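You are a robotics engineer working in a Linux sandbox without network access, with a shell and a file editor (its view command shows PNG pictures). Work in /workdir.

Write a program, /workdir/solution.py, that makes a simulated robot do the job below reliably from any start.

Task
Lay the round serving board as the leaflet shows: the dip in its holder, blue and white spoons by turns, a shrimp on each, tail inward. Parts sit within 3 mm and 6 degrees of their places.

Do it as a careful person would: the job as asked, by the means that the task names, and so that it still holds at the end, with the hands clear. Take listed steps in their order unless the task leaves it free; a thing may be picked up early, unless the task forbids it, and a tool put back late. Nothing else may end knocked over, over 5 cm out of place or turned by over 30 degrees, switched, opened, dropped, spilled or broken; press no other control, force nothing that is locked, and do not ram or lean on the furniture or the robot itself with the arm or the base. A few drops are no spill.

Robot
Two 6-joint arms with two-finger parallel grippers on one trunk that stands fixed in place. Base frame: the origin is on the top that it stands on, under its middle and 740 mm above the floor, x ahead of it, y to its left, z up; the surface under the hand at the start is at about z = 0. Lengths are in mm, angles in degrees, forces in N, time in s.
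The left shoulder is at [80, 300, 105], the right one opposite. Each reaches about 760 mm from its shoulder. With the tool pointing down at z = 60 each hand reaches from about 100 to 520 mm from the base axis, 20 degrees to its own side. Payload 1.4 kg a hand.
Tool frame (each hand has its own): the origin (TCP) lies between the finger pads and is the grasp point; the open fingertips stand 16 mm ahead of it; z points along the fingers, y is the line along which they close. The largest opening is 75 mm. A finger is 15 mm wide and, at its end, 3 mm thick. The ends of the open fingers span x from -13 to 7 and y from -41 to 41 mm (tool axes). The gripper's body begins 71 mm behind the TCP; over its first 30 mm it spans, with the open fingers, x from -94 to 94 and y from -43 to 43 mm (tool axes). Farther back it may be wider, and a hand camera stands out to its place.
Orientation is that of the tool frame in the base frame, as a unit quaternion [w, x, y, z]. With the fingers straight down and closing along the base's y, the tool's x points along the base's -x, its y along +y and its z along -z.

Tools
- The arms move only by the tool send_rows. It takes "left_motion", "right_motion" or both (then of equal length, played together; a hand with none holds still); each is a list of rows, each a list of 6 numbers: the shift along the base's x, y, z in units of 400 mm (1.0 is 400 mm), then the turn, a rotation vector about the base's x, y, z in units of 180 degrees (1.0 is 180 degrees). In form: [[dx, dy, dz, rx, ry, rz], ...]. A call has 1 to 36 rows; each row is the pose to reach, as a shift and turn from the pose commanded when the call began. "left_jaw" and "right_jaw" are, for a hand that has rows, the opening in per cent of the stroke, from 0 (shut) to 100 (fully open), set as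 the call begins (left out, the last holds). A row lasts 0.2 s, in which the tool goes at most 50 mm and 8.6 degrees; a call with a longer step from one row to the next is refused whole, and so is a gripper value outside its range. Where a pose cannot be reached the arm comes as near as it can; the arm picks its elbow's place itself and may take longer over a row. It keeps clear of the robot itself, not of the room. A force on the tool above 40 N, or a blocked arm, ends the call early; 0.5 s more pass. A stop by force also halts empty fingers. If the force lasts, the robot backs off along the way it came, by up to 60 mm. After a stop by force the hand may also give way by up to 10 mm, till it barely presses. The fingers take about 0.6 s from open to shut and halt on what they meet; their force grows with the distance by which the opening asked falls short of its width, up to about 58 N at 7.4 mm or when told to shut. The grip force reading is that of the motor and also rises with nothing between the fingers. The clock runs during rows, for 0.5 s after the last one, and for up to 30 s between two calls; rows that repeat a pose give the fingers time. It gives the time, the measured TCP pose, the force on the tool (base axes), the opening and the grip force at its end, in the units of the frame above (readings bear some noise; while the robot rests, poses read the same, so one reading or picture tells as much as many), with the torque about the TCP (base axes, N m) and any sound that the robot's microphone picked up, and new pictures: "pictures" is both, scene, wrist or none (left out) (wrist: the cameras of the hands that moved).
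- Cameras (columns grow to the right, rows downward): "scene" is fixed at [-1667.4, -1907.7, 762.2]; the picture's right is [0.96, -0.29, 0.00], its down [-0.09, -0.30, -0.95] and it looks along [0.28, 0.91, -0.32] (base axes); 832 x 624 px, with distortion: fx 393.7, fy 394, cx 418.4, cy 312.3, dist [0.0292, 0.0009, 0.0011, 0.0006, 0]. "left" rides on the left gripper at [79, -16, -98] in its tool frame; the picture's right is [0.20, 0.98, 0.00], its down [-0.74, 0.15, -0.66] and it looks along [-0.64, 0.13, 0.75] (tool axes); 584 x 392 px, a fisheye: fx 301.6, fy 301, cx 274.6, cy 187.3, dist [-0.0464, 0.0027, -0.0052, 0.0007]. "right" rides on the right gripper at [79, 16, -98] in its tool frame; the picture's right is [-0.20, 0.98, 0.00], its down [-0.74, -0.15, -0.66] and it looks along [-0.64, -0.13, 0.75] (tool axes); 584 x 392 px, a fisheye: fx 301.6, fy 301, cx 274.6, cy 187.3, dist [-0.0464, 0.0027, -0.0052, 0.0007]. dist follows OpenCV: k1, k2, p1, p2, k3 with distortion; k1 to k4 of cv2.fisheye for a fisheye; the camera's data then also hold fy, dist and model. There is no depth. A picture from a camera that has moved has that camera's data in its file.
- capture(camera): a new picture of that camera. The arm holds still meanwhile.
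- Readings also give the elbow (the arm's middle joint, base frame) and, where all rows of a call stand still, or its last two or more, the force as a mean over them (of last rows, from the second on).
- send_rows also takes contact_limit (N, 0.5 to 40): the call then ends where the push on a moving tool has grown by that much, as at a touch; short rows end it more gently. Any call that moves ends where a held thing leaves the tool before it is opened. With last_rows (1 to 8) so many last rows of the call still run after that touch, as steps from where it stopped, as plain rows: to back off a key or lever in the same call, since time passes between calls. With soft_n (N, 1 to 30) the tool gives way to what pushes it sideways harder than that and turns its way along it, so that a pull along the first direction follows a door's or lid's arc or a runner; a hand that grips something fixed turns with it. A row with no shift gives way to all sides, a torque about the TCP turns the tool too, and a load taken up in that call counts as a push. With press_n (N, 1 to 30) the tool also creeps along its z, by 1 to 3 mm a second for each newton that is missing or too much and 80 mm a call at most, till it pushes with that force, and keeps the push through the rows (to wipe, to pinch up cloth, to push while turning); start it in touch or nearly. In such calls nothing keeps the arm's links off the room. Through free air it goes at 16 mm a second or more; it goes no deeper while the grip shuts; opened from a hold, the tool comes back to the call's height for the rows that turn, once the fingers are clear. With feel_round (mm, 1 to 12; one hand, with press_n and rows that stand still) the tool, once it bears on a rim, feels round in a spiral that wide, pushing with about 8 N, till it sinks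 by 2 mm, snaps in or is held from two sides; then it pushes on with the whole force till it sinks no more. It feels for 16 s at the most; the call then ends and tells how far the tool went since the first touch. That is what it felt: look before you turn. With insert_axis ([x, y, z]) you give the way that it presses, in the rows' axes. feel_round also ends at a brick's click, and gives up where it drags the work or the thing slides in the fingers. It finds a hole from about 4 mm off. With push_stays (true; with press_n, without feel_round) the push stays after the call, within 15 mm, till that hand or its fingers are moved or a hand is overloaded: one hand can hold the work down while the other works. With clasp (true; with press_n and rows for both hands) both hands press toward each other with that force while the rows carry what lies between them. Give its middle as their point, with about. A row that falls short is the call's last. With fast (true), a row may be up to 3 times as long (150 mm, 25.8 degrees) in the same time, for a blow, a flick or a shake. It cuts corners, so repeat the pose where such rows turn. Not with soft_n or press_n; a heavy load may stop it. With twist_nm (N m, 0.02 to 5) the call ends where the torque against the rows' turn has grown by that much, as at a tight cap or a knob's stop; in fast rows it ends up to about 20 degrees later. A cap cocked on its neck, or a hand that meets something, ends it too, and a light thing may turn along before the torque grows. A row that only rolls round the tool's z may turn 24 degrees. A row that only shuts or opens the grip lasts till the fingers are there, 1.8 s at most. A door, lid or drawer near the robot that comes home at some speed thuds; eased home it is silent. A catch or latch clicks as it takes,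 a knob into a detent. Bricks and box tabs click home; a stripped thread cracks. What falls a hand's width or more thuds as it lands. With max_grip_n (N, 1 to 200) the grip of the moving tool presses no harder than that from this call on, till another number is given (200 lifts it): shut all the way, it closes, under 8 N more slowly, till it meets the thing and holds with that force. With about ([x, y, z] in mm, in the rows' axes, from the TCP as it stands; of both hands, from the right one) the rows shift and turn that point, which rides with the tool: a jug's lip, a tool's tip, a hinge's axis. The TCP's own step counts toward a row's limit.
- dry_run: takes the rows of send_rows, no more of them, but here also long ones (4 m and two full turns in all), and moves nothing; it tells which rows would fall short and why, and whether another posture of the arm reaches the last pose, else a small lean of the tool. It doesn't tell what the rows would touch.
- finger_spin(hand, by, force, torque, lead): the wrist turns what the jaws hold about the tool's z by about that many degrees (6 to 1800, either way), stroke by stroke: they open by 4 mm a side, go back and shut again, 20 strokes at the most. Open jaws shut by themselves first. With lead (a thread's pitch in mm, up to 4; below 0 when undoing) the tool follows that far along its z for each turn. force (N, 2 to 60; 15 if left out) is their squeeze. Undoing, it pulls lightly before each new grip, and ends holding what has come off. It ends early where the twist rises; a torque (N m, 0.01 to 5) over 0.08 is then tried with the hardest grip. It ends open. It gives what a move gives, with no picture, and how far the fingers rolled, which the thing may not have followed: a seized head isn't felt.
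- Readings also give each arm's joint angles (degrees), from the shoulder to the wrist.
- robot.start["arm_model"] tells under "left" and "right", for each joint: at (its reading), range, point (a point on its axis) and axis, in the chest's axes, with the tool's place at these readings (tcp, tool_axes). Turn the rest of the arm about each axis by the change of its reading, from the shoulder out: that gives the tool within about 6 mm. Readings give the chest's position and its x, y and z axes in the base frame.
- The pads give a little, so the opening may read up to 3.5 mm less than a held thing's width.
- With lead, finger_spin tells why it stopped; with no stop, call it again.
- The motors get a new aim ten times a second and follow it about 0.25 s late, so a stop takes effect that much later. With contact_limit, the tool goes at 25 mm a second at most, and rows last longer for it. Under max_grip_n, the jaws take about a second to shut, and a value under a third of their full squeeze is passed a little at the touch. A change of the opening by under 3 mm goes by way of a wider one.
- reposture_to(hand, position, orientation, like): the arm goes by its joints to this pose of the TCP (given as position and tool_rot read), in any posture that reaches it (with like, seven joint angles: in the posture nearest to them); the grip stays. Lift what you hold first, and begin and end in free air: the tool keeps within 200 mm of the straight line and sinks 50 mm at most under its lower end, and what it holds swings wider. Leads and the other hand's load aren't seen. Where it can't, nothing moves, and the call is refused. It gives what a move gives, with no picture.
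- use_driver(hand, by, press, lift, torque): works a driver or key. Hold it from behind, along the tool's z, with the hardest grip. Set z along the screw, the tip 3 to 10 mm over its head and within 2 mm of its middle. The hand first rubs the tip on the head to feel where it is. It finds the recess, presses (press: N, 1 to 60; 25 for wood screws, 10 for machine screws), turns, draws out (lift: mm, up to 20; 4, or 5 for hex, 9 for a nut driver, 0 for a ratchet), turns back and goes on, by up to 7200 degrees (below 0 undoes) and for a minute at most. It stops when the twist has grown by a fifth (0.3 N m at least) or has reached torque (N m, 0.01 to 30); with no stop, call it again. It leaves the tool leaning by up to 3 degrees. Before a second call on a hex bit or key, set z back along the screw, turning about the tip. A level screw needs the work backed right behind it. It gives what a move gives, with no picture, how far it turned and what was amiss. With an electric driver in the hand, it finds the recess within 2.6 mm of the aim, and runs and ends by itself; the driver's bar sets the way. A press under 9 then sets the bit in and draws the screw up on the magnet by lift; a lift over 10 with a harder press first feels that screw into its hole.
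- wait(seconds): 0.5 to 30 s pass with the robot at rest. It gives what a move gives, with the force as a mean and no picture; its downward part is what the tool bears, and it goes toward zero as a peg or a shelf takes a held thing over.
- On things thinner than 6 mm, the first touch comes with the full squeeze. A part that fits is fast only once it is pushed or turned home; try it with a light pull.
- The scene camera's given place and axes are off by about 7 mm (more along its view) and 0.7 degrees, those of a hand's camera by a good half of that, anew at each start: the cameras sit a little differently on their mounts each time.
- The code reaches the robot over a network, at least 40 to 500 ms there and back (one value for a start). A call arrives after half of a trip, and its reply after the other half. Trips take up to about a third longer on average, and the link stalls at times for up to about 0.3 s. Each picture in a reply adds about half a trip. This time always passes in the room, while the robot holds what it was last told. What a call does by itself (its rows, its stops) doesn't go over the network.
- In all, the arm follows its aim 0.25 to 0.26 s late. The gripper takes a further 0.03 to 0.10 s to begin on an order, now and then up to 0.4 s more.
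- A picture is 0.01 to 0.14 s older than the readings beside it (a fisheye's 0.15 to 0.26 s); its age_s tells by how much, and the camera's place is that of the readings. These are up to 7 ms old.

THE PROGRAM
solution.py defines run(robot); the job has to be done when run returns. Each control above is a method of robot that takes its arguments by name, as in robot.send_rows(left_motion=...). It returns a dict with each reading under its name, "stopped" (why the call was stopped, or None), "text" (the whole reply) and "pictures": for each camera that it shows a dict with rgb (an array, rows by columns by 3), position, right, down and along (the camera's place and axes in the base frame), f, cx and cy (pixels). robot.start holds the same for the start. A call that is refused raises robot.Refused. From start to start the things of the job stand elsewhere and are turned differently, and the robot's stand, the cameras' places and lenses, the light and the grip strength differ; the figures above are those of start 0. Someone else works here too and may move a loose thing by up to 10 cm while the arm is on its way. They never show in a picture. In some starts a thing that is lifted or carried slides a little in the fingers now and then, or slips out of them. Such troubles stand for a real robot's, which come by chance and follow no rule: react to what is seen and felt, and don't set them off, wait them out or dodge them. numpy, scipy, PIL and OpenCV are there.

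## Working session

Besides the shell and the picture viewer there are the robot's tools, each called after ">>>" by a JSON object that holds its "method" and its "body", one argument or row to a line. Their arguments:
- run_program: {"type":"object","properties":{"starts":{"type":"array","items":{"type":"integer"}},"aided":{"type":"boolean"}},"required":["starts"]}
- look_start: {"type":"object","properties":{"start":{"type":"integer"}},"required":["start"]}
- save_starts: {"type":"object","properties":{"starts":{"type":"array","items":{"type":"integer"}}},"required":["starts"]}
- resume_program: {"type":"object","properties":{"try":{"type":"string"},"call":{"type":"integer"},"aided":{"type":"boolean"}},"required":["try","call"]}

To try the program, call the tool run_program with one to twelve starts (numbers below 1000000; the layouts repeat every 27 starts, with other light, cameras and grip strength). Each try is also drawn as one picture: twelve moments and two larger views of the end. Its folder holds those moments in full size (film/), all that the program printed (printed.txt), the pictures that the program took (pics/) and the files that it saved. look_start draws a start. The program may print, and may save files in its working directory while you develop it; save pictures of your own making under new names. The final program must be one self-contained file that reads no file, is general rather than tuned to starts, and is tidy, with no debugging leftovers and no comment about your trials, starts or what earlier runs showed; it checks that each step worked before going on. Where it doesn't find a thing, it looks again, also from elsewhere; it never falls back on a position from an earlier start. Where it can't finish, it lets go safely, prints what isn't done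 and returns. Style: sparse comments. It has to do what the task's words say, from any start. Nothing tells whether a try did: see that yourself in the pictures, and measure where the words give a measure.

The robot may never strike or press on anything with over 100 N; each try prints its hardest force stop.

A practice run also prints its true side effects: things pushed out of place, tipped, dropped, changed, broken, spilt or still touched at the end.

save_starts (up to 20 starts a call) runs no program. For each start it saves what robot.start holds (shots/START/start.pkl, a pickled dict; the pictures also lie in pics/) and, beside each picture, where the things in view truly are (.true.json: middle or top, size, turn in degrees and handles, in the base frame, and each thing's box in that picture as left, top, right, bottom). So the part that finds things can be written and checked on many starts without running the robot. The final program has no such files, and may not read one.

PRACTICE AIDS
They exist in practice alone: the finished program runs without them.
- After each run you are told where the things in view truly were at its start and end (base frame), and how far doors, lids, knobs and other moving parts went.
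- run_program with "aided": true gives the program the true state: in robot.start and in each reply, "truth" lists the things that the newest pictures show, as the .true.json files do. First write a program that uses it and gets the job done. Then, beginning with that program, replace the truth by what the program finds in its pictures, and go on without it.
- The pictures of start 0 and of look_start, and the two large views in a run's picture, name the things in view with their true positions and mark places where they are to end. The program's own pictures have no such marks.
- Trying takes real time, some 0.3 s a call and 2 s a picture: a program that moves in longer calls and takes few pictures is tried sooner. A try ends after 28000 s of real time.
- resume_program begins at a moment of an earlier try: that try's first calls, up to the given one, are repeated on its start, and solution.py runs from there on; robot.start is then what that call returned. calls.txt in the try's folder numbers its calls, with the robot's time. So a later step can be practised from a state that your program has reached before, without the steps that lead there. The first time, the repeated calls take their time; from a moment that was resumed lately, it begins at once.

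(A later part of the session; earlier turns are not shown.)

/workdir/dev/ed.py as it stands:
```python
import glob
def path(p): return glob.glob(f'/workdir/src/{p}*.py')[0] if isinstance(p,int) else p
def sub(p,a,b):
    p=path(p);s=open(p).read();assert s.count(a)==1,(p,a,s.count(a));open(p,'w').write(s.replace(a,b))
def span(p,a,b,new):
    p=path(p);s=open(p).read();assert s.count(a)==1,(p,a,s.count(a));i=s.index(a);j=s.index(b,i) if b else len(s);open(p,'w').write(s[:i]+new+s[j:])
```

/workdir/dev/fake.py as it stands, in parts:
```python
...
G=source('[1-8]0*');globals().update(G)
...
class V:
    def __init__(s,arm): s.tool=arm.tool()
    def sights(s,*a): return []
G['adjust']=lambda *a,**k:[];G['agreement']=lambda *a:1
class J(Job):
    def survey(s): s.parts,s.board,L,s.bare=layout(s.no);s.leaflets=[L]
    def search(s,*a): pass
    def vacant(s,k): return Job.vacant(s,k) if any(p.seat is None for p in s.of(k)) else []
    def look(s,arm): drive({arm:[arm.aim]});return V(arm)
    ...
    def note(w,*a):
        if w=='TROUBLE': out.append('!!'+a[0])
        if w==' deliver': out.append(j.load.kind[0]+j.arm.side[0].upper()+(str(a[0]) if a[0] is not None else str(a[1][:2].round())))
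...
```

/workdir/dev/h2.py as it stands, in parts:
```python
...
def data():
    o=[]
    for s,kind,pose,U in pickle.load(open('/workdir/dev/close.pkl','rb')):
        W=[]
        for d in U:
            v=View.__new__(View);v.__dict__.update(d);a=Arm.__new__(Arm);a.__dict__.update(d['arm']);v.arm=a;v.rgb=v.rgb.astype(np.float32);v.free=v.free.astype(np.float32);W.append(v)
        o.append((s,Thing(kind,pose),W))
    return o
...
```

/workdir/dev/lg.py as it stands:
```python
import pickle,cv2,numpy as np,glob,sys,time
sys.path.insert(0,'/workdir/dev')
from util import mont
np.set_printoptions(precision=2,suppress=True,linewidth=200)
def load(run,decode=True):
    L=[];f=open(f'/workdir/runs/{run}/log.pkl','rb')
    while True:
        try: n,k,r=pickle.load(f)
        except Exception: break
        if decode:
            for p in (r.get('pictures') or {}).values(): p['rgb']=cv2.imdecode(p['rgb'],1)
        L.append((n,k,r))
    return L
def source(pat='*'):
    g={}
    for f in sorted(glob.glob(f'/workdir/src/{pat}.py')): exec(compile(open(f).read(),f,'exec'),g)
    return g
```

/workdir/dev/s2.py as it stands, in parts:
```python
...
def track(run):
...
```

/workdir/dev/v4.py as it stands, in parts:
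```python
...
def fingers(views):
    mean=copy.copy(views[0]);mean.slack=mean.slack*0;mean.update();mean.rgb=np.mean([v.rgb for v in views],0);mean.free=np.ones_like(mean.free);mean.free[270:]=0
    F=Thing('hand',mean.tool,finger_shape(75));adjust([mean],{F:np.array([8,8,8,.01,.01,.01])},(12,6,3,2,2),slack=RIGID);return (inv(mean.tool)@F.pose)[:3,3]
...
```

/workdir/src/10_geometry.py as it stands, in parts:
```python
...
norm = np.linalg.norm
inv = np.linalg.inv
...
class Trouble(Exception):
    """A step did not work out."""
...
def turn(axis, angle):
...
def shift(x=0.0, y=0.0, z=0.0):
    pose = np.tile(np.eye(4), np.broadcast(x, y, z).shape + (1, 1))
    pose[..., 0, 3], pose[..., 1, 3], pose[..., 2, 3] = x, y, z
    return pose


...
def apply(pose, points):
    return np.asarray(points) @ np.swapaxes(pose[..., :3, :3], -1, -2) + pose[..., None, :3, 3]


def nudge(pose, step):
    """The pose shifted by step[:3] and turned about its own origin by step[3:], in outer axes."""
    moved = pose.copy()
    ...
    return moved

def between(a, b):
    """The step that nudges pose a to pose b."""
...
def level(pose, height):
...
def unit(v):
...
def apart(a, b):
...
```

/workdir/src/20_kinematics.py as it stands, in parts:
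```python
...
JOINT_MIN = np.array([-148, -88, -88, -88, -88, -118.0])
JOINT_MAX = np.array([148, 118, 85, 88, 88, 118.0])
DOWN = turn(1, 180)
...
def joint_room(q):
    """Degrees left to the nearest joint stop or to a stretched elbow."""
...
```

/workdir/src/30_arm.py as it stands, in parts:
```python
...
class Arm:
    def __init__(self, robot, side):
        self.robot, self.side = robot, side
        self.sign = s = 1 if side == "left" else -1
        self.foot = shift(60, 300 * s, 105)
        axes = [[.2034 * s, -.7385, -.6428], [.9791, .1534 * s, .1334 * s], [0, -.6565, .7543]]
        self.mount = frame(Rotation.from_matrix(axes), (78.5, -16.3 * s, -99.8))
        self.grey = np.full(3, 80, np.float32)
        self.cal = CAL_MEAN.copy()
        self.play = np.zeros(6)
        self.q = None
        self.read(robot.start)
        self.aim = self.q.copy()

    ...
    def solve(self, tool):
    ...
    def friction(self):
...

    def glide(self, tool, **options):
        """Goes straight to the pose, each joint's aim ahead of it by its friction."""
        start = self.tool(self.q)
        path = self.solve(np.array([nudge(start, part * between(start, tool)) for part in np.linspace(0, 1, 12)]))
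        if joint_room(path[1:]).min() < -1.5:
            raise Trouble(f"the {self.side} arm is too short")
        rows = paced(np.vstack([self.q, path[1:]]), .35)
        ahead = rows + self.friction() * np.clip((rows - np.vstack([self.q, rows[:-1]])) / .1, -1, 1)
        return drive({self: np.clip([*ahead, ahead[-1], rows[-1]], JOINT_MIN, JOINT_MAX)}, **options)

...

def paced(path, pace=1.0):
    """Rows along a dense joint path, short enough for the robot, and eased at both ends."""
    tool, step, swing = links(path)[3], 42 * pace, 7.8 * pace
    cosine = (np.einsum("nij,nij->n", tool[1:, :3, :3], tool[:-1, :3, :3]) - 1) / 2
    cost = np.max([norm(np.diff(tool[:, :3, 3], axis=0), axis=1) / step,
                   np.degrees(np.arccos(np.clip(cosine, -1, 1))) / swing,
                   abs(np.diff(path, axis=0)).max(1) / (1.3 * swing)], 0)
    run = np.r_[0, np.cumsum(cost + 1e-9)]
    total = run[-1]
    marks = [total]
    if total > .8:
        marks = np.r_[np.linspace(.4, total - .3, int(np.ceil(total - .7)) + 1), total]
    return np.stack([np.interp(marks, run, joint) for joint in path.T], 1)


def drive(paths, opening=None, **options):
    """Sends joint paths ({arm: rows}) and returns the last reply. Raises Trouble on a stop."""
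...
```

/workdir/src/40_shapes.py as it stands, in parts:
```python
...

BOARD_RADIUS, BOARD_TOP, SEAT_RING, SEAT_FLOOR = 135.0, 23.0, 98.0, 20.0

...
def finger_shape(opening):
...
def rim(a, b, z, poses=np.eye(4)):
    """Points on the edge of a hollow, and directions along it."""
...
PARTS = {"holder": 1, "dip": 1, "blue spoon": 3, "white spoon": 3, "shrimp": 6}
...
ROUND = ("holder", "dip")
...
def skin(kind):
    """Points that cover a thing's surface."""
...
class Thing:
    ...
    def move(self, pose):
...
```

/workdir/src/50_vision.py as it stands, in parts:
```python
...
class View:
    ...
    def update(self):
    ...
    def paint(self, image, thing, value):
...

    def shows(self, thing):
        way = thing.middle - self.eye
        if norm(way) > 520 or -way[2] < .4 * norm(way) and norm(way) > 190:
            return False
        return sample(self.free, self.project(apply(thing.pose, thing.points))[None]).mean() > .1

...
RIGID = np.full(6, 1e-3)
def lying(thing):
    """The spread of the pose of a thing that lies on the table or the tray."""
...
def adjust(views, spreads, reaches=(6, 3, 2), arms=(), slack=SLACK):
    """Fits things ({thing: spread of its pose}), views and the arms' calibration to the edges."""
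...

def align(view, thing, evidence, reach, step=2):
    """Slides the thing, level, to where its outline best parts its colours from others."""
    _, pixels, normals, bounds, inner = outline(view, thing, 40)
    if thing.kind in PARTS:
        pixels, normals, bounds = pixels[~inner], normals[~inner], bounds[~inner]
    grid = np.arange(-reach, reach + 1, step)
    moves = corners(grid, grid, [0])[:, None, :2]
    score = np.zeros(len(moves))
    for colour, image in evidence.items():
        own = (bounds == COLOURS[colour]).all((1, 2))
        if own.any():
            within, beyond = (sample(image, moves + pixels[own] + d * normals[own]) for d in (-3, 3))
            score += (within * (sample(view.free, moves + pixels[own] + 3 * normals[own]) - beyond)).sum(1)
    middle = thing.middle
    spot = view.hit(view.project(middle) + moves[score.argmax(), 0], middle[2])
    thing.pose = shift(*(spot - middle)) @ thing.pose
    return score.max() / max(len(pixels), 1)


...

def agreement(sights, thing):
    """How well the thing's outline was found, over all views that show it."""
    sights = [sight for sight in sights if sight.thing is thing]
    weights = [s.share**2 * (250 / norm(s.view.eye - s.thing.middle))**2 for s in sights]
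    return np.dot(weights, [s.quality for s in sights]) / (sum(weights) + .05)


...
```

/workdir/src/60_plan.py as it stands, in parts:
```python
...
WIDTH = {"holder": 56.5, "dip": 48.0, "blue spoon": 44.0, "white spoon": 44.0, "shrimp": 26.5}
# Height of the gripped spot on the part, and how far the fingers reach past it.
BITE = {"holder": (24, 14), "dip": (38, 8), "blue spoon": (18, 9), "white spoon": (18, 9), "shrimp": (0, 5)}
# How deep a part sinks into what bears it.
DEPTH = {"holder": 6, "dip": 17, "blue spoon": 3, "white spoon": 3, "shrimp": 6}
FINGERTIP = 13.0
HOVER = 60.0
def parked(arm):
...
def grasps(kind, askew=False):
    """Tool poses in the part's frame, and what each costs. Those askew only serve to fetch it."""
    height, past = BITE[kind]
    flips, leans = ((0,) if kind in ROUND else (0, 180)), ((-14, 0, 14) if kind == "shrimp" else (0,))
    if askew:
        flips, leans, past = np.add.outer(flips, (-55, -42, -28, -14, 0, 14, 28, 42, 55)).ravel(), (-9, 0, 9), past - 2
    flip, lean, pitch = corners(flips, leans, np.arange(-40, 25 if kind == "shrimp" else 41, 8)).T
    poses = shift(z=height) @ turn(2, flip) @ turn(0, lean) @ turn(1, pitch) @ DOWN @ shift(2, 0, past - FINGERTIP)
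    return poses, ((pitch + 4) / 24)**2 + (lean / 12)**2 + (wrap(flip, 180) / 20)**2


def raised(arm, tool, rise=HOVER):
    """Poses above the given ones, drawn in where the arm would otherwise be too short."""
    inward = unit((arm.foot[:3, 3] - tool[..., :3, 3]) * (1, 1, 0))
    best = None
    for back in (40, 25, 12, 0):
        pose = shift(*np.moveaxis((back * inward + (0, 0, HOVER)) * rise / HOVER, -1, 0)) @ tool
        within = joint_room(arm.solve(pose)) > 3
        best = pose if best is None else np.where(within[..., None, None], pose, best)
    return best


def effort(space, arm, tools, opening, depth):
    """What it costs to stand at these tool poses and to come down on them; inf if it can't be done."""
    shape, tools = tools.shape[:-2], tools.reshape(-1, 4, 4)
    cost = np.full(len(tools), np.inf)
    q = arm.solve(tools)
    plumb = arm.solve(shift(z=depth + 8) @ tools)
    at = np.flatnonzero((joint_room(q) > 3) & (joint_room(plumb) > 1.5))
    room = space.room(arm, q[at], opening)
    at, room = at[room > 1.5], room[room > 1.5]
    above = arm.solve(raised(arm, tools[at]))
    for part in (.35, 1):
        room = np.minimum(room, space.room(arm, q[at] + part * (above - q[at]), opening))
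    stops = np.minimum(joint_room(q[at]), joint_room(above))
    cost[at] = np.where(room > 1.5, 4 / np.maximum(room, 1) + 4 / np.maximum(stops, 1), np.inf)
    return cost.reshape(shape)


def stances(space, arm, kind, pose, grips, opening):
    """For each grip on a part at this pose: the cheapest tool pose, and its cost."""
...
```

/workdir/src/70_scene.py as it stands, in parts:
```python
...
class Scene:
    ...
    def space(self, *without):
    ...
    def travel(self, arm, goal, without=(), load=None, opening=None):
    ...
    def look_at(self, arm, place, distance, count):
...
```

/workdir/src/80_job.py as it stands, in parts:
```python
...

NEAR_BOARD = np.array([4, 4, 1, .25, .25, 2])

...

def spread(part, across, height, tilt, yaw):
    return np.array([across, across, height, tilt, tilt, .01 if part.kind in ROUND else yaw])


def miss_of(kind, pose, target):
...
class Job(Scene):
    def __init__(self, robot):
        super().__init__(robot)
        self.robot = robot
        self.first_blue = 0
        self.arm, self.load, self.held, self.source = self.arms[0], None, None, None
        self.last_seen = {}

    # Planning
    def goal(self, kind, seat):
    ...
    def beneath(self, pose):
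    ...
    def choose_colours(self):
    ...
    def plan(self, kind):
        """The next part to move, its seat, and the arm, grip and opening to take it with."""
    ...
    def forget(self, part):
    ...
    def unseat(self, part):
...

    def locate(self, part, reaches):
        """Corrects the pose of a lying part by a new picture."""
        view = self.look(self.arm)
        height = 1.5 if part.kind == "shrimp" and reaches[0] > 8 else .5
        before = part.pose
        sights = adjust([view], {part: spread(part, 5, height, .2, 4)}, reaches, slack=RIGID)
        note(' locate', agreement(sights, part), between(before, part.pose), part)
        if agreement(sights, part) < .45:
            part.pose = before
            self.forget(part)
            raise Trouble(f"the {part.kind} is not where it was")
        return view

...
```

```bash
cd /workdir/dev && cp -r ../src ../old/src_019 && python - <<'E'
from ed import *
# arm
sub(30,"        self.play = np.zeros(6)\n        self.q = None","        self.play, self.trim = np.zeros((2, 6))\n        self.q = None")
span(30,"    def glide(self","def paced(",'''    def glide(self, *tools):
        """Goes straight from pose to pose, each joint's aim ahead of it by its friction."""
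        legs = zip([self.tool(self.q), *tools], tools)
        path = self.solve(np.array([nudge(a, k / 11 * between(a, b)) for a, b in legs for k in range(1, 12)]))
        if joint_room(path).min() < -1.5:
            raise Trouble(f"the {self.side} arm is too short")
        rows = paced(np.vstack([self.q, path]), .35)
        ahead = rows + self.friction() * np.clip((rows - np.vstack([self.q, rows[:-1]])) / .1, -1, 1)
        self.trim = np.zeros(6)
        drive({self: np.clip([*ahead, ahead[-1], rows[-1]], JOINT_MIN, JOINT_MAX)})

    def correct(self, held, miss):
        """Nudges the frame held, chiefly by the wrist. What a joint falls short adds to its next aim."""
        poses = self.tool(self.q + .1 * np.eye(7, 6, -1)) @ held
        slope = np.stack([between(poses[0], pose) for pose in poses[1:]], 1) / .1
        scale, ease = np.array([.3, .3, .5, .9, .9, .5]), np.array([.15, .5, .2, .7, .7, 1.5])
        gain = slope * ease / scale[:, None]
        step = ease * np.linalg.solve(gain.T @ gain + np.eye(6), gain.T @ (miss / scale))
        step /= max(1, abs(step).max() / 2.5)
        wish, lead = self.q + step, 1.05 * self.friction() * step / (abs(step) + .12)
        drive({self: np.clip([wish + lead + self.trim] * 3, JOINT_MIN, JOINT_MAX)})
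        self.trim = np.clip(self.trim + (wish - self.q) / 2, -.8, .8)

    def set_jaws(self, opening, **options):
        drive({self: [self.aim] * 2}, opening, **options)


''')
# shapes
sub(40,"SEAT_FLOOR = 135.0, 23.0, 98.0, 20.0","SEAT_FLOOR = 135.0, 23.0, 98.0, 17.0")
# vision
sub(50,'''    def shows(self, thing):''','''    def hide(self, thing):
        self.paint(self.free, thing, 0)
        self.free = cv2.erode(self.free, np.ones((3, 3)))

    def shows(self, thing):''')
sub(50,'''def align(view''','''def track(views, thing, home, spread, reaches=(8, 4, 2)):
    """Fits a resting thing to views from one descent, and puts it where the newest sees it."""
    view = views[-1]
    thing.move(home)
    sights = adjust(views[:-1][:2] + [view], {thing: spread}, reaches)
    thing.move(view.arm.tool(view.q) @ inv(view.tool) @ thing.pose)
    return [sight for sight in sights if sight.view is view]


def align(view''')
sub(50,'''def agreement(sights, thing):
    """How well the thing's outline was found, over all views that show it."""
    sights = [sight for sight in sights if sight.thing is thing]''','''def agreement(sights, *things):
    """How well the outlines of these things were found, over all views that show them."""
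    sights = [sight for sight in sights if sight.thing in things]''')
# plan
sub(60,'"shrimp": (0, 5)}','"shrimp": (0, 3.5)}')
sub(60,'"blue spoon": 3, "white spoon": 3, "shrimp": 6}\nFINGERTIP','"blue spoon": 6, "white spoon": 6, "shrimp": 0}\nFINGERTIP')
sub(60,"((pitch + 4) / 24)**2","((pitch - 6) / 24)**2")
span(60,"def raised(","def effort(",'''def raised(arm, tool, rise=HOVER):
    """Poses above the given ones: out from under a shoulder, drawn in where the arm is too short."""
    inward = (arm.foot[:3, 3] - tool[..., :3, 3]) * (1, 1, 0)
    dodge = np.clip(165 - norm(inward, axis=-1, keepdims=True), 0, 35) * (rise > 30)
    best = None
    for back in (40, 25, 12, -dodge):
        pose = shift(*np.moveaxis((back * unit(inward) + (0, 0, HOVER)) * rise / HOVER, -1, 0)) @ tool
        within = joint_room(arm.solve(pose)) > 3
        best = pose if best is None else np.where(within[..., None, None], pose, best)
    return best


def lift(arm, depth=0):
    tool = arm.tool()
    arm.glide(raised(arm, tool, max(depth, 6) + 8), raised(arm, tool))


''')
sub(60,"shift(z=depth + 8)","shift(z=max(depth, 6) + 8)")
# job
span(80,"NEAR_BOARD =","def spread(",'''NEAR_BOARD = np.array([2, 2, 1.2, .15, .15, .7])
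SPOON_RIM = SEAT_FLOOR + 19.5
# Offsets, along and across the fingers, that are tried where a part stands on a rim.
FEELERS = [(0, 0), (-1.6, 0), (1.6, 0), (0, 1.5), (0, -1.5), (-3.2, 0), (3.2, 0)]


def seat_pose(kind, seat):
    """A part's place, in the frame of the board."""
    if kind in ROUND:
        return shift(z=SEAT_FLOOR + 11 * (kind == "dip"))
    return turn(2, 60 * seat) @ shift(SEAT_RING, 0, SEAT_FLOOR + 23.5 * (kind == "shrimp"))


''')
sub(80,"        self.last_seen = {}\n","        self.seat, self.in_doubt, self.last_seen, self.redone = None, False, {}, []\n")
span(80,"    def locate(",None,'''    def locate(self, part, home, views):
        """Corrects the pose of a lying part by a new picture."""
        views.append(self.look(self.arm))
        play, before = spread(part, 5, 1.5, .2, 4), part.pose
        score = agreement(track(views, part, home, play, (10, 5, 3, 2)), part)
        if score < .55 and len(views) > 1:
            del views[:-1]
            score = agreement(track(views, part, home, play, (14, 8, 4, 2)), part)
        note(' locate', len(views), score, between(before, part.pose), part)
        if score < .4:
            part.pose = home
            self.forget(part)
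            raise Trouble(f"the {part.kind} is not where it was")

    def fetch(self, part, arm, grip, opening):
        kind, self.arm = part.kind, arm
        tool = stances(self.space(*self.beneath(part.pose)), arm, kind, part.pose, grip[None], opening)[0][0]
        home, views = tool @ inv(grip), []
        note(' fetch', arm.side, Rotation.from_matrix((grip @ DOWN)[:3, :3]).as_euler('ZXY', degrees=True), arm.solve(tool))
        self.travel(arm, arm.solve(raised(arm, tool)), opening=opening)
        self.locate(part, home, views)
        for rise, tolerance in ((25, (3.5, 8, 4)), (0, (2, 1.3, 2.5))):
            arm.glide(raised(arm, part.pose @ grip, rise))
            for attempt in itertools.count():
                self.locate(part, home, views)
                miss = between(arm.tool() @ inv(grip), raised(arm, part.pose @ grip, rise) @ inv(grip))
                note('  miss', rise, miss)
                if np.divide([norm(miss[:2]), abs(miss[2]), norm(miss[3:])], tolerance).max() < 1 + attempt / 7:
                    break
                if attempt == 7:
                    self.forget(part)
                    raise Trouble(f"the fingers do not get to the {kind}")
                arm.correct(inv(grip), miss)
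        arm.set_jaws(0, max_grip_n=4.5 if kind == "shrimp" else 20)
        view = self.look(arm)
        self.unseat(part)
        self.load, self.source = part, home
        play = np.r_[.7, spread(part, 3, .3, .7, 4)[1:]]
        sights = adjust([view], {part: play}, (10, 5, 3, 2), slack=RIGID)
        self.held = inv(view.tool) @ part.pose
        note(' closed', arm.opening, agreement(sights, part), between(np.eye(4), grip @ self.held), part)
        self.check_grip()
        lift(arm, DEPTH[kind])
        self.gauge()

    def check_grip(self):
        if self.arm.opening < WIDTH[self.load.kind] / 2:
            part, self.load = self.load, None
            part.pose = self.arm.tool() @ self.held
            self.forget(part)
            raise Trouble(f"the {part.kind} is not in the fingers")

    def gauge(self):
        """Measures the part in the fingers. Returns the view of all else."""
        part, view = self.load, self.look(self.arm)
        self.check_grip()
        part.pose = expected = view.tool @ self.held
        steady = agreement(view.sights([part], 2), part)

        def fit(sag, swing):
            part.pose = shift(z=-sag) @ view.tool @ shift(z=8) @ turn(1, swing) @ shift(z=-8) @ self.held
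            sights = adjust([view], {part: spread(part, 1.5, 2.5, 5, 2)}, (10, 5, 3, 2), slack=RIGID)
            return agreement(sights, part), inv(view.tool) @ part.pose

        score, held = fit(0, 0)
        if max(score, steady) < .6:
            score, held = max((fit(sag, swing) for sag in (0, 5) for swing in range(-60, 61, 10)), key=lambda f: f[0])
        note(' gauge', self.arm.opening, steady, score, between(expected, view.tool @ held))
        if score > max(steady + .15, .5):
            self.held = held
        part.pose = view.tool @ self.held
        view.hide(part)
        return view

    # Setting down

    def deliver(self):
        """Takes the load to its seat or, where this grip won't do for that, to a free spot."""
        arm, part, seat = self.arm, self.load, self.seat
        kind, grip = part.kind, inv(self.held)[None]
        target = self.goal(kind, seat)
        tool, cost = stances(self.space(part, *self.beneath(target)), arm, kind, target, grip, arm.opening + 4)
        self.tries += 1
        if cost[0] == np.inf or arm.opening > WIDTH[kind] + 2 or self.tries > 2:
            relays = self.relays(part, seat, arm, grip, 0)
            seat, target = None, min(relays, key=lambda relay: relay[0], default=(0, self.source))[1]
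            tool, _ = stances(self.space(part), arm, kind, target, grip, arm.opening + 4)
        note(' deliver', seat, target[:3, 3], arm.solve(tool[0]))
        self.travel(arm, arm.solve(raised(arm, tool[0])), [part], apply(self.held, skin(kind)[::10]))
        # The arm's own errors at this posture are put on a copy of the board.
        board, views = copy.deepcopy(self.board), []
        place = inv(board.pose) @ target
        support = next((thing for thing in board.riders if apart(thing.pose, target) < 15), None)

        def miss(share=1.0):
            views.append(self.gauge())
            if seat is not None:
                sights = track(views, board, self.board.pose, NEAR_BOARD)
                note('  board', agreement(sights, board), agreement(sights, *board.riders), between(self.board.pose, board.pose), (part, board))
                if len(views) == 1 and agreement(sights, board, *board.riders) < .25:
                    self.in_doubt = True
                    raise Trouble("the board is not where it was")
            aim = board.pose @ place
            if support is not None:
                aim = shift(*share * (support.pose - aim)[:2, 3]) @ aim
            if kind == "shrimp" and seat is not None:
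                # The fingers open above the spoon's rim, lest they jam in its bowl.
                tips = apply(place @ inv(self.held), finger_shape(arm.opening + 4)[0][1] * [[(1, 1, 1)], [(1, -1, 1)]])
                aim = shift(z=max(.8, SPOON_RIM + 1.5 - tips[..., 2].min())) @ aim
            return miss_of(kind, part.pose, aim)

        try:
            self.lower(miss, 0 if seat is None else DEPTH[kind], 6 if seat is None else 1)
        finally:
            part.hidden_below = -np.inf
        self.release()
        part.pose = level(part.pose, target[2, 3])
        if seat is not None:
            view = self.look(arm)
            seen = copy.deepcopy(view.free)
            view.hide(part)
            track(views[:1] + [view], board, self.board.pose, NEAR_BOARD)
            view.free, view.slack = seen, np.zeros(6)
            view.update()
            part.pose = board.pose @ level(inv(board.pose) @ part.pose, place[2, 3])
            score = agreement(adjust([view], {part: spread(part, 1, .3, .3, 3)}, (6, 3, 2), slack=RIGID), part)
            note(' set', score, miss_of(kind, board.pose @ place, part.pose), (part, board))
            part.pose, part.seat = self.board.pose @ inv(board.pose) @ part.pose, seat
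            self.board.riders.append(part)
            self.in_doubt = score < .55

    def lower(self, miss, depth, ease):
        """Lines the load up above its hollow and lowers it in short steps, measuring after each."""
        arm, part = self.arm, self.load
        for along, across in FEELERS:
            offset = np.r_[arm.tool()[:2, :2] @ (along, across), 0, 0, 0, 0]
            step = miss()
            floor = part.pose[2, 3] + step[2]
            part.hidden_below = floor + depth if depth else -np.inf
            arm.glide(nudge(part.pose, step + offset + np.eye(6)[2] * (depth + 5)) @ inv(self.held))
            asked = last = np.inf
            for attempt in range(18):
                step = miss(np.interp(last, (6, 16), (.4, 1))) + offset
                aside, height = norm(step[:2]), -step[2]
                note('  miss', step)
                if aside > 10 or norm(step[3:]) > 8:
                    raise Trouble(f"the {part.kind} has slid in the fingers")
                stalled = asked < -1.5 and last - height < -asked / 4
                error = max(aside / .7, abs(step[5]) / 1.2) / (ease + attempt / 15)
                if (height < 1.2 or stalled and height < 3.2) and error < (2 if depth else 1):
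                    return
                if stalled and height >= 3.2 and depth:
                    break
                if error > 1.3 and height > depth - 1 and depth:
                    step[2] += depth + 2
                step[2] = max(step[2], -7)
                asked, last = step[2], height
                arm.correct(self.held, step)
        raise Trouble(f"the {part.kind} does not go into its place")

    def release(self):
        arm, self.load, self.tries = self.arm, None, 0
        width = arm.opening
        arm.set_jaws(width + 7)
        if arm.opening < width + 4.5:
            note(' jam', arm.opening)
            arm.set_jaws((arm.opening + width) / 2)
            arm.glide(raised(arm, arm.tool(), 5))
        arm.set_jaws(width + 16)
        lift(arm)

    # Checking

    def inspect(self):
        """Looks at the board from several sides. Parts that sit badly count as loose again."""
        board = self.board
        arm = min(self.arms, key=lambda arm: apart(arm.foot, board.pose) - 120 * (arm is self.arm))
        views = self.look_at(arm, board.middle, 230, 4)
        board.move(level(board.pose, 0))
        adjust(views, {board: lying(board)}, (8, 4, 2))
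        sights = adjust(views, {board: NEAR_BOARD} | {part: spread(part, 3, 2, 4, 5) for part in board.riders}, (5, 3, 2))
        board.move(level(board.pose, 0))
        self.in_doubt = False
        for part in list(board.riders):
            miss = miss_of(part.kind, inv(self.goal(part.kind, part.seat)) @ part.pose, np.eye(4))
            note('inspect', part.kind, part.seat, agreement(sights, part), -miss, (part, board))
            error = max(norm(miss[:2]) / 2.5, abs(miss[2]) / 2.7, norm(miss[3:5]) / 6, abs(miss[5]) / 4.5)
            if agreement(sights, part) < .45:
                self.forget(part)
            elif error > 1 + .15 * self.redone.count((part.kind, part.seat)):
                self.redone.append((part.kind, part.seat))
                self.unseat(part)

    def back_off(self):
        for arm in self.arms:
            if arm.tool()[2, 3] < 100:
                if self.load is None and arm.opening < 15:
                    arm.set_jaws(30)
                lift(arm)

    def due(self):
        return next((kind for kind in PARTS if self.vacant(kind)), None)

    def work(self):
        self.survey()
        self.choose_colours()
        stage, troubles = self.due(), 0
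        for _ in range(70):
            try:
                if self.load is not None:
                    self.check_grip()
                    self.deliver()
                elif self.due() != stage or self.in_doubt:
                    self.inspect()
                    stage = self.due()
                elif stage is None:
                    return
                else:
                    for lost in PARTS:
                        if len(self.of(lost)) < PARTS[lost]:
                            self.search(lost, self.last_seen.get(lost, self.board.middle), [])
                    part, self.seat, arm, grip, opening = self.plan(stage)
                    self.tries = 0
                    self.fetch(part, arm, grip, opening)
            except (Trouble, self.robot.Refused) as trouble:
                note('TROUBLE', str(trouble))
                troubles += 1
                if troubles > 5:
                    raise
                self.back_off()


def run(robot):
    job = Job(robot)
    job.work()
    job.travel(job.arm, parked(job.arm))


''')
E
sed -i "s/^G\['adjust'\]=lambda \*a,\*\*k:\[\];/G['adjust']=G['track']=lambda *a,**k:[];/; s/    def sights(s,\*a): return \[\]/    def sights(s,*a): return []\n    free=None\n    def hide(s,*a): pass\n    def update(s): pass/" fake.py
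python - <<'E'
import sys;sys.path.insert(0,'/workdir/dev')
from ed import *
sub('/workdir/dev/fake.py',"G['adjust']=G['track']=lambda *a,**k:[];","G['adjust']=lambda *a,**k:[];G['track']=lambda v,t,h,*a:t.move(h);")
E
(timeout 560 python fake.py 0 1 2 3 4 5 6 7 8 9 10 11 12 13 > /tmp/f1.txt 2>&1 &) ; timeout 560 python fake.py 14 15 16 17 18 19 20 21 22 23 24 25 26 > /tmp/f2.txt 2>&1; sleep 5; cat /tmp/f1.txt /tmp/f2.txt
```

```text
0 hL0 dR0 bL2 bL4 bR0 !!the blue spoon does not go into its place bR0 !!the blue spoon does not go into its place bR[ 449. -319.] bR0 wL3 wL5 wL1 sR5 sR0 sR1 sR3 sR4 sR2 sR5 sR1 sR5 sR1 sR5 sR1 robot 2990 s, cpu 33
Traceback (most recent call last):
  File "/workdir/src/80_job.py", line 335, in work
    self.deliver()
    ~~~~~~~~~~~~^^
  File "/workdir/src/80_job.py", line 236, in deliver
    self.lower(miss, 0 if seat is None else DEPTH[kind], 6 if seat is None else 1)
    ~~~~~~~~~~^^^^^^^^^^^^^^^^^^^^^^^^^^^^^^^^^^^^^^^^^^^^^^^^^^^^^^^^^^^^^^^^^^^^
  File "/workdir/src/80_job.py", line 282, in lower
    raise Trouble(f"the {part.kind} does not go into its place")
Trouble: the shrimp does not go into its place
1 hL0 dR0 bL1 bR5 bL3 wL2 wL0 wL4 sR4 sR5 !!the shrimp does not go into its place sR5 !!the shrimp does not go into its place sR[ 373. -235.] sR5 !!the shrimp does not go into its place sR5 !!the shrimp does not go into its place sR[ 373. -235.] sR5 !!the shrimp does not go into its place sR5 !!the shrimp does not go into its place robot 1901 s, cpu 19
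Traceback (most recent call last):
  File "/workdir/src/80_job.py", line 335, in work
    self.deliver()
    ~~~~~~~~~~~~^^
  File "/workdir/src/80_job.py", line 236, in deliver
    self.lower(miss, 0 if seat is None else DEPTH[kind], 6 if seat is None else 1)
    ~~~~~~~~~~^^^^^^^^^^^^^^^^^^^^^^^^^^^^^^^^^^^^^^^^^^^^^^^^^^^^^^^^^^^^^^^^^^^^
  File "/workdir/src/80_job.py", line 282, in lower
    raise Trouble(f"the {part.kind} does not go into its place")
Trouble: the shrimp does not go into its place
2 hR0 dR0 bR2 bR4 bR0 wR5 wR3 wR1 sR1 !!the shrimp does not go into its place sR1 !!the shrimp does not go into its place sR[ 188. -521.] sR5 !!the shrimp does not go into its place sR5 !!the shrimp does not go into its place sR[ 188. -521.] sR5 !!the shrimp does not go into its place sR5 !!the shrimp does not go into its place robot 1833 s, cpu 30
Traceback (most recent call last):
  File "/workdir/src/80_job.py", line 335, in work
    self.deliver()
    ~~~~~~~~~~~~^^
  File "/workdir/src/80_job.py", line 236, in deliver
    self.lower(miss, 0 if seat is None else DEPTH[kind], 6 if seat is None else 1)
    ~~~~~~~~~~^^^^^^^^^^^^^^^^^^^^^^^^^^^^^^^^^^^^^^^^^^^^^^^^^^^^^^^^^^^^^^^^^^^^
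  File "/workdir/src/80_job.py", line 282, in lower
    raise Trouble(f"the {part.kind} does not go into its place")
Trouble: the shrimp does not go into its place
3 hL0 dL0 bL3 bL1 bL5 wL2 wL4 wL0 sL0 !!the shrimp does not go into its place sL0 !!the shrimp does not go into its place sL[188.  79.] sL0 !!the shrimp does not go into its place sL0 !!the shrimp does not go into its place sL[188.  79.] sL0 !!the shrimp does not go into its place sL0 !!the shrimp does not go into its place robot 1842 s, cpu 24
Traceback (most recent call last):
  File "/workdir/src/80_job.py", line 335, in work
    self.deliver()
    ~~~~~~~~~~~~^^
  File "/workdir/src/80_job.py", line 236, in deliver
    self.lower(miss, 0 if seat is None else DEPTH[kind], 6 if seat is None else 1)
    ~~~~~~~~~~^^^^^^^^^^^^^^^^^^^^^^^^^^^^^^^^^^^^^^^^^^^^^^^^^^^^^^^^^^^^^^^^^^^^
  File "/workdir/src/80_job.py", line 282, in lower
    raise Trouble(f"the {part.kind} does not go into its place")
Trouble: the shrimp does not go into its place
4 hR0 dR0 bR2 bR4 bR0 wR5 wR3 wL[287. -19.] wR1 sR0 !!the shrimp does not go into its place sR0 !!the shrimp does not go into its place sR[ 124. -548.] sR0 !!the shrimp does not go into its place sR0 !!the shrimp does not go into its place sR[ 124. -548.] sR0 !!the shrimp does not go into its place sR0 !!the shrimp does not go into its place robot 1865 s, cpu 31
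Traceback (most recent call last):
  File "/workdir/src/80_job.py", line 335, in work
    self.deliver()
    ~~~~~~~~~~~~^^
  File "/workdir/src/80_job.py", line 236, in deliver
    self.lower(miss, 0 if seat is None else DEPTH[kind], 6 if seat is None else 1)
    ~~~~~~~~~~^^^^^^^^^^^^^^^^^^^^^^^^^^^^^^^^^^^^^^^^^^^^^^^^^^^^^^^^^^^^^^^^^^^^
  File "/workdir/src/80_job.py", line 282, in lower
    raise Trouble(f"the {part.kind} does not go into its place")
Trouble: the shrimp does not go into its place
5 hL0 dR0 bL3 bL5 bL1 wL2 wL0 wL[475. 608.] wL4 sL1 !!the shrimp does not go into its place sL1 !!the shrimp does not go into its place sL[188.  79.] sL2 !!the shrimp does not go into its place sL2 !!the shrimp does not go into its place sL[325. 398.] sL2 !!the shrimp does not go into its place sL2 !!the shrimp does not go into its place robot 1860 s, cpu 20
Traceback (most recent call last):
  File "/workdir/src/80_job.py", line 335, in work
    self.deliver()
    ~~~~~~~~~~~~^^
  File "/workdir/src/80_job.py", line 236, in deliver
    self.lower(miss, 0 if seat is None else DEPTH[kind], 6 if seat is None else 1)
    ~~~~~~~~~~^^^^^^^^^^^^^^^^^^^^^^^^^^^^^^^^^^^^^^^^^^^^^^^^^^^^^^^^^^^^^^^^^^^^
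  File "/workdir/src/80_job.py", line 282, in lower
    raise Trouble(f"the {part.kind} does not go into its place")
Trouble: the shrimp does not go into its place
6 hR0 dR0 bR4 bR2 bR0 wR3 wR1 wR5 sR0 !!the shrimp does not go into its place sR0 sR5 !!the shrimp does not go into its place sR5 !!the shrimp does not go into its place sR[ 191. -418.] sR5 !!the shrimp does not go into its place sR5 !!the shrimp does not go into its place sR[ 191. -418.] sR5 !!the shrimp does not go into its place robot 1886 s, cpu 20
Traceback (most recent call last):
  File "/workdir/src/80_job.py", line 335, in work
    self.deliver()
    ~~~~~~~~~~~~^^
  File "/workdir/src/80_job.py", line 236, in deliver
    self.lower(miss, 0 if seat is None else DEPTH[kind], 6 if seat is None else 1)
    ~~~~~~~~~~^^^^^^^^^^^^^^^^^^^^^^^^^^^^^^^^^^^^^^^^^^^^^^^^^^^^^^^^^^^^^^^^^^^^
  File "/workdir/src/80_job.py", line 282, in lower
    raise Trouble(f"the {part.kind} does not go into its place")
Trouble: the shrimp does not go into its place
7 hR0 dR0 bR2 bR4 bR0 wR1 wR3 wR5 sR5 !!the shrimp does not go into its place sR5 !!the shrimp does not go into its place sR[ 113. -498.] sR5 !!the shrimp does not go into its place sR5 !!the shrimp does not go into its place sR[ 113. -498.] sR5 !!the shrimp does not go into its place sR5 !!the shrimp does not go into its place robot 1814 s, cpu 23
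Traceback (most recent call last):
  File "/workdir/src/80_job.py", line 335, in work
    self.deliver()
    ~~~~~~~~~~~~^^
  File "/workdir/src/80_job.py", line 236, in deliver
    self.lower(miss, 0 if seat is None else DEPTH[kind], 6 if seat is None else 1)
    ~~~~~~~~~~^^^^^^^^^^^^^^^^^^^^^^^^^^^^^^^^^^^^^^^^^^^^^^^^^^^^^^^^^^^^^^^^^^^^
  File "/workdir/src/80_job.py", line 282, in lower
    raise Trouble(f"the {part.kind} does not go into its place")
Trouble: the shrimp does not go into its place
8 hR0 dR0 bR0 bR4 bR2 wR5 wR3 wR1 sR1 !!the shrimp does not go into its place sR1 !!the shrimp does not go into its place sR[ 211. -168.] sR0 !!the shrimp does not go into its place sR0 !!the shrimp does not go into its place sR[ 211. -168.] sR0 !!the shrimp does not go into its place sR0 !!the shrimp does not go into its place robot 1856 s, cpu 32
Traceback (most recent call last):
  File "/workdir/src/80_job.py", line 335, in work
    self.deliver()
    ~~~~~~~~~~~~^^
  File "/workdir/src/80_job.py", line 236, in deliver
    self.lower(miss, 0 if seat is None else DEPTH[kind], 6 if seat is None else 1)
    ~~~~~~~~~~^^^^^^^^^^^^^^^^^^^^^^^^^^^^^^^^^^^^^^^^^^^^^^^^^^^^^^^^^^^^^^^^^^^^
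  File "/workdir/src/80_job.py", line 282, in lower
    raise Trouble(f"the {part.kind} does not go into its place")
Trouble: the shrimp does not go into its place
9 hL0 dR0 bL4 bL2 bL[ 95. 517.] bL0 wL3 wL5 wL1 sR0 sR5 sR1 !!the shrimp does not go into its place sR1 sR4 sR2 sR3 !!the shrimp does not go into its place sR3 !!the shrimp does not go into its place sR[152.  61.] sL3 !!the shrimp does not go into its place sL3 !!the shrimp does not go into its place sL[398. 324.] sL3 !!the shrimp does not go into its place robot 2258 s, cpu 25
Traceback (most recent call last):
  File "/workdir/src/80_job.py", line 335, in work
    self.deliver()
    ~~~~~~~~~~~~^^
  File "/workdir/src/80_job.py", line 236, in deliver
    self.lower(miss, 0 if seat is None else DEPTH[kind], 6 if seat is None else 1)
    ~~~~~~~~~~^^^^^^^^^^^^^^^^^^^^^^^^^^^^^^^^^^^^^^^^^^^^^^^^^^^^^^^^^^^^^^^^^^^^
  File "/workdir/src/80_job.py", line 282, in lower
    raise Trouble(f"the {part.kind} does not go into its place")
Trouble: the shrimp does not go into its place
10 hL0 dR0 bL0 bL2 bL4 wL1 wL5 wL3 sR3 sR2 !!the shrimp does not go into its place sR2 !!the shrimp does not go into its place sR[ 126. -134.] sR2 !!the shrimp does not go into its place sR2 !!the shrimp does not go into its place sR[ 126. -134.] sR2 !!the shrimp does not go into its place sR2 !!the shrimp does not go into its place robot 1915 s, cpu 28
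Traceback (most recent call last):
  File "/workdir/src/80_job.py", line 335, in work
    self.deliver()
    ~~~~~~~~~~~~^^
  File "/workdir/src/80_job.py", line 236, in deliver
    self.lower(miss, 0 if seat is None else DEPTH[kind], 6 if seat is None else 1)
    ~~~~~~~~~~^^^^^^^^^^^^^^^^^^^^^^^^^^^^^^^^^^^^^^^^^^^^^^^^^^^^^^^^^^^^^^^^^^^^
  File "/workdir/src/80_job.py", line 282, in lower
    raise Trouble(f"the {part.kind} does not go into its place")
Trouble: the shrimp does not go into its place
14 hR0 dR0 bR1 bR5 bR3 wR2 wR0 wL4 sR0 !!the shrimp does not go into its place sR0 !!the shrimp does not go into its place sR[ 374. -475.] sR0 !!the shrimp does not go into its place sR0 !!the shrimp does not go into its place sR[ 374. -475.] sR0 !!the shrimp does not go into its place sR0 !!the shrimp does not go into its place robot 1817 s, cpu 15
Traceback (most recent call last):
  File "/workdir/src/80_job.py", line 335, in work
    self.deliver()
    ~~~~~~~~~~~~^^
  File "/workdir/src/80_job.py", line 236, in deliver
    self.lower(miss, 0 if seat is None else DEPTH[kind], 6 if seat is None else 1)
    ~~~~~~~~~~^^^^^^^^^^^^^^^^^^^^^^^^^^^^^^^^^^^^^^^^^^^^^^^^^^^^^^^^^^^^^^^^^^^^
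  File "/workdir/src/80_job.py", line 282, in lower
    raise Trouble(f"the {part.kind} does not go into its place")
Trouble: the shrimp does not go into its place
15 hR0 dR0 bR3 bR5 bR1 wR2 wR0 wR4 sR5 !!the shrimp does not go into its place sR5 !!the shrimp does not go into its place sR[ 236. -589.] sR5 !!the shrimp does not go into its place sR5 !!the shrimp does not go into its place sR[ 108. -589.] sR5 !!the shrimp does not go into its place sR5 !!the shrimp does not go into its place robot 1859 s, cpu 17
Traceback (most recent call last):
  File "/workdir/src/80_job.py", line 335, in work
    self.deliver()
    ~~~~~~~~~~~~^^
  File "/workdir/src/80_job.py", line 236, in deliver
    self.lower(miss, 0 if seat is None else DEPTH[kind], 6 if seat is None else 1)
    ~~~~~~~~~~^^^^^^^^^^^^^^^^^^^^^^^^^^^^^^^^^^^^^^^^^^^^^^^^^^^^^^^^^^^^^^^^^^^^
  File "/workdir/src/80_job.py", line 282, in lower
    raise Trouble(f"the {part.kind} does not go into its place")
Trouble: the shrimp does not go into its place
16 hL0 dL0 bL4 bL2 bL0 wL3 wL5 wL[181. 571.] wL1 sL1 !!the shrimp does not go into its place sL1 !!the shrimp does not go into its place sL[326.   3.] sL1 !!the shrimp does not go into its place sL1 sL2 !!the shrimp does not go into its place sL2 !!the shrimp does not go into its place sL[393. 366.] sL3 !!the shrimp does not go into its place robot 1921 s, cpu 22
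Traceback (most recent call last):
  File "/workdir/src/80_job.py", line 335, in work
    self.deliver()
    ~~~~~~~~~~~~^^
  File "/workdir/src/80_job.py", line 236, in deliver
    self.lower(miss, 0 if seat is None else DEPTH[kind], 6 if seat is None else 1)
    ~~~~~~~~~~^^^^^^^^^^^^^^^^^^^^^^^^^^^^^^^^^^^^^^^^^^^^^^^^^^^^^^^^^^^^^^^^^^^^
  File "/workdir/src/80_job.py", line 282, in lower
    raise Trouble(f"the {part.kind} does not go into its place")
Trouble: the shrimp does not go into its place
17 hL0 dR0 bL4 bL0 bR2 wL5 wL3 wL1 sR2 !!the shrimp does not go into its place sR2 !!the shrimp does not go into its place sR[ 443. -242.] sR2 !!the shrimp does not go into its place sR2 !!the shrimp does not go into its place sR[ 443. -242.] sR2 !!the shrimp does not go into its place sR2 !!the shrimp does not go into its place robot 1886 s, cpu 23
Traceback (most recent call last):
  File "/workdir/src/80_job.py", line 335, in work
    self.deliver()
    ~~~~~~~~~~~~^^
  File "/workdir/src/80_job.py", line 236, in deliver
    self.lower(miss, 0 if seat is None else DEPTH[kind], 6 if seat is None else 1)
    ~~~~~~~~~~^^^^^^^^^^^^^^^^^^^^^^^^^^^^^^^^^^^^^^^^^^^^^^^^^^^^^^^^^^^^^^^^^^^^
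  File "/workdir/src/80_job.py", line 282, in lower
    raise Trouble(f"the {part.kind} does not go into its place")
Trouble: the shrimp does not go into its place
18 hL0 dL0 bL4 bL2 bL[170. 721.] bL0 bL4 wL3 wL1 wL5 sL3 !!the shrimp does not go into its place sL3 !!the shrimp does not go into its place sL[443. 358.] sL3 !!the shrimp does not go into its place sL3 !!the shrimp does not go into its place sL[443. 358.] sL3 !!the shrimp does not go into its place sL3 !!the shrimp does not go into its place robot 1945 s, cpu 44
Traceback (most recent call last):
  File "/workdir/src/80_job.py", line 335, in work
    self.deliver()
    ~~~~~~~~~~~~^^
  File "/workdir/src/80_job.py", line 236, in deliver
    self.lower(miss, 0 if seat is None else DEPTH[kind], 6 if seat is None else 1)
    ~~~~~~~~~~^^^^^^^^^^^^^^^^^^^^^^^^^^^^^^^^^^^^^^^^^^^^^^^^^^^^^^^^^^^^^^^^^^^^
  File "/workdir/src/80_job.py", line 282, in lower
    raise Trouble(f"the {part.kind} does not go into its place")
Trouble: the shrimp does not go into its place
19 hR0 dR0 bR1 bR5 wR0 wR4 wL2 sR4 !!the shrimp does not go into its place sR4 !!the shrimp does not go into its place sR[ 124. -496.] sR3 !!the shrimp does not go into its place sR3 !!the shrimp does not go into its place sR[ 124. -496.] sR3 !!the shrimp does not go into its place sR3 !!the shrimp does not go into its place robot 1801 s, cpu 25
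Traceback (most recent call last):
  File "/workdir/src/80_job.py", line 335, in work
    self.deliver()
    ~~~~~~~~~~~~^^
  File "/workdir/src/80_job.py", line 236, in deliver
    self.lower(miss, 0 if seat is None else DEPTH[kind], 6 if seat is None else 1)
    ~~~~~~~~~~^^^^^^^^^^^^^^^^^^^^^^^^^^^^^^^^^^^^^^^^^^^^^^^^^^^^^^^^^^^^^^^^^^^^
  File "/workdir/src/80_job.py", line 282, in lower
    raise Trouble(f"the {part.kind} does not go into its place")
Trouble: the shrimp does not go into its place
20 hL0 dR0 bL3 bL1 bL5 wL2 wL4 wL0 sL4 !!the shrimp does not go into its place sL4 !!the shrimp does not go into its place sL[197. 368.] sL4 !!the shrimp does not go into its place sL4 !!the shrimp does not go into its place sL[197. 368.] sL4 !!the shrimp does not go into its place sL4 !!the shrimp does not go into its place robot 1859 s, cpu 21
Traceback (most recent call last):
  File "/workdir/src/80_job.py", line 335, in work
    self.deliver()
    ~~~~~~~~~~~~^^
  File "/workdir/src/80_job.py", line 236, in deliver
    self.lower(miss, 0 if seat is None else DEPTH[kind], 6 if seat is None else 1)
    ~~~~~~~~~~^^^^^^^^^^^^^^^^^^^^^^^^^^^^^^^^^^^^^^^^^^^^^^^^^^^^^^^^^^^^^^^^^^^^
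  File "/workdir/src/80_job.py", line 282, in lower
    raise Trouble(f"the {part.kind} does not go into its place")
Trouble: the shrimp does not go into its place
21 hL0 dL0 bL2 bL0 bL4 wL3 wL5 wL1 sL5 !!the shrimp does not go into its place sL5 sL2 !!the shrimp does not go into its place sL2 !!the shrimp does not go into its place sL[205. 449.] sL2 !!the shrimp does not go into its place sL2 !!the shrimp does not go into its place sL[155. 516.] sL2 !!the shrimp does not go into its place robot 1870 s, cpu 19
Traceback (most recent call last):
  File "/workdir/src/80_job.py", line 335, in work
    self.deliver()
    ~~~~~~~~~~~~^^
  File "/workdir/src/80_job.py", line 236, in deliver
    self.lower(miss, 0 if seat is None else DEPTH[kind], 6 if seat is None else 1)
    ~~~~~~~~~~^^^^^^^^^^^^^^^^^^^^^^^^^^^^^^^^^^^^^^^^^^^^^^^^^^^^^^^^^^^^^^^^^^^^
  File "/workdir/src/80_job.py", line 282, in lower
    raise Trouble(f"the {part.kind} does not go into its place")
Trouble: the shrimp does not go into its place
22 hR0 dR0 bR2 bR4 wR3 wR1 wR5 sR0 sR5 !!the shrimp does not go into its place sR5 sR2 !!the shrimp does not go into its place sR2 !!the shrimp does not go into its place sR[ 433. -245.] sR2 !!the shrimp does not go into its place sR2 !!the shrimp does not go into its place sR[ 433. -245.] sR2 !!the shrimp does not go into its place robot 1835 s, cpu 15
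Traceback (most recent call last):
  File "/workdir/src/80_job.py", line 335, in work
    self.deliver()
    ~~~~~~~~~~~~^^
  File "/workdir/src/80_job.py", line 236, in deliver
    self.lower(miss, 0 if seat is None else DEPTH[kind], 6 if seat is None else 1)
    ~~~~~~~~~~^^^^^^^^^^^^^^^^^^^^^^^^^^^^^^^^^^^^^^^^^^^^^^^^^^^^^^^^^^^^^^^^^^^^
  File "/workdir/src/80_job.py", line 282, in lower
    raise Trouble(f"the {part.kind} does not go into its place")
Trouble: the shrimp does not go into its place
23 hL0 dL0 bL2 bL4 bL0 wL3 wL1 wL5 sL4 !!the shrimp does not go into its place sL4 !!the shrimp does not go into its place sL[197. 368.] sL4 !!the shrimp does not go into its place sL4 !!the shrimp does not go into its place sL[120. 193.] sL4 !!the shrimp does not go into its place sL4 !!the shrimp does not go into its place robot 1853 s, cpu 33
Traceback (most recent call last):
  File "/workdir/src/80_job.py", line 335, in work
    self.deliver()
    ~~~~~~~~~~~~^^
  File "/workdir/src/80_job.py", line 236, in deliver
    self.lower(miss, 0 if seat is None else DEPTH[kind], 6 if seat is None else 1)
    ~~~~~~~~~~^^^^^^^^^^^^^^^^^^^^^^^^^^^^^^^^^^^^^^^^^^^^^^^^^^^^^^^^^^^^^^^^^^^^
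  File "/workdir/src/80_job.py", line 282, in lower
    raise Trouble(f"the {part.kind} does not go into its place")
Trouble: the shrimp does not go into its place
24 hL0 dL0 bL2 bL4 bL0 wL3 wL5 wL1 sL5 !!the shrimp does not go into its place sL5 !!the shrimp does not go into its place sL[188.  79.] sL5 !!the shrimp does not go into its place sL5 !!the shrimp does not go into its place sL[188.  79.] sL5 !!the shrimp does not go into its place sL5 !!the shrimp does not go into its place robot 1818 s, cpu 19
Traceback (most recent call last):
  File "/workdir/src/80_job.py", line 335, in work
    self.deliver()
    ~~~~~~~~~~~~^^
  File "/workdir/src/80_job.py", line 236, in deliver
    self.lower(miss, 0 if seat is None else DEPTH[kind], 6 if seat is None else 1)
    ~~~~~~~~~~^^^^^^^^^^^^^^^^^^^^^^^^^^^^^^^^^^^^^^^^^^^^^^^^^^^^^^^^^^^^^^^^^^^^
  File "/workdir/src/80_job.py", line 282, in lower
    raise Trouble(f"the {part.kind} does not go into its place")
Trouble: the shrimp does not go into its place
25 hL0 dL0 bL5 bL3 bL1 wL4 wL2 wL0 sL3 !!the shrimp does not go into its place sL3 !!the shrimp does not go into its place sL[449. 281.] sL1 !!the shrimp does not go into its place sL1 !!the shrimp does not go into its place sL[186.  42.] sL3 !!the shrimp does not go into its place sL3 !!the shrimp does not go into its place robot 1836 s, cpu 16
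Traceback (most recent call last):
  File "/workdir/src/80_job.py", line 335, in work
    self.deliver()
    ~~~~~~~~~~~~^^
  File "/workdir/src/80_job.py", line 236, in deliver
    self.lower(miss, 0 if seat is None else DEPTH[kind], 6 if seat is None else 1)
    ~~~~~~~~~~^^^^^^^^^^^^^^^^^^^^^^^^^^^^^^^^^^^^^^^^^^^^^^^^^^^^^^^^^^^^^^^^^^^^
  File "/workdir/src/80_job.py", line 282, in lower
    raise Trouble(f"the {part.kind} does not go into its place")
Trouble: the shrimp does not go into its place
26 hL0 dL0 bL3 bL5 bL1 wL4 wL0 wL[368. 607.] wL2 sL1 !!the shrimp does not go into its place sL1 !!the shrimp does not go into its place sL[363.  59.] sL1 !!the shrimp does not go into its place sL1 !!the shrimp does not go into its place sL[363.  59.] sL1 !!the shrimp does not go into its place sL1 !!the shrimp does not go into its place robot 1880 s, cpu 20
```

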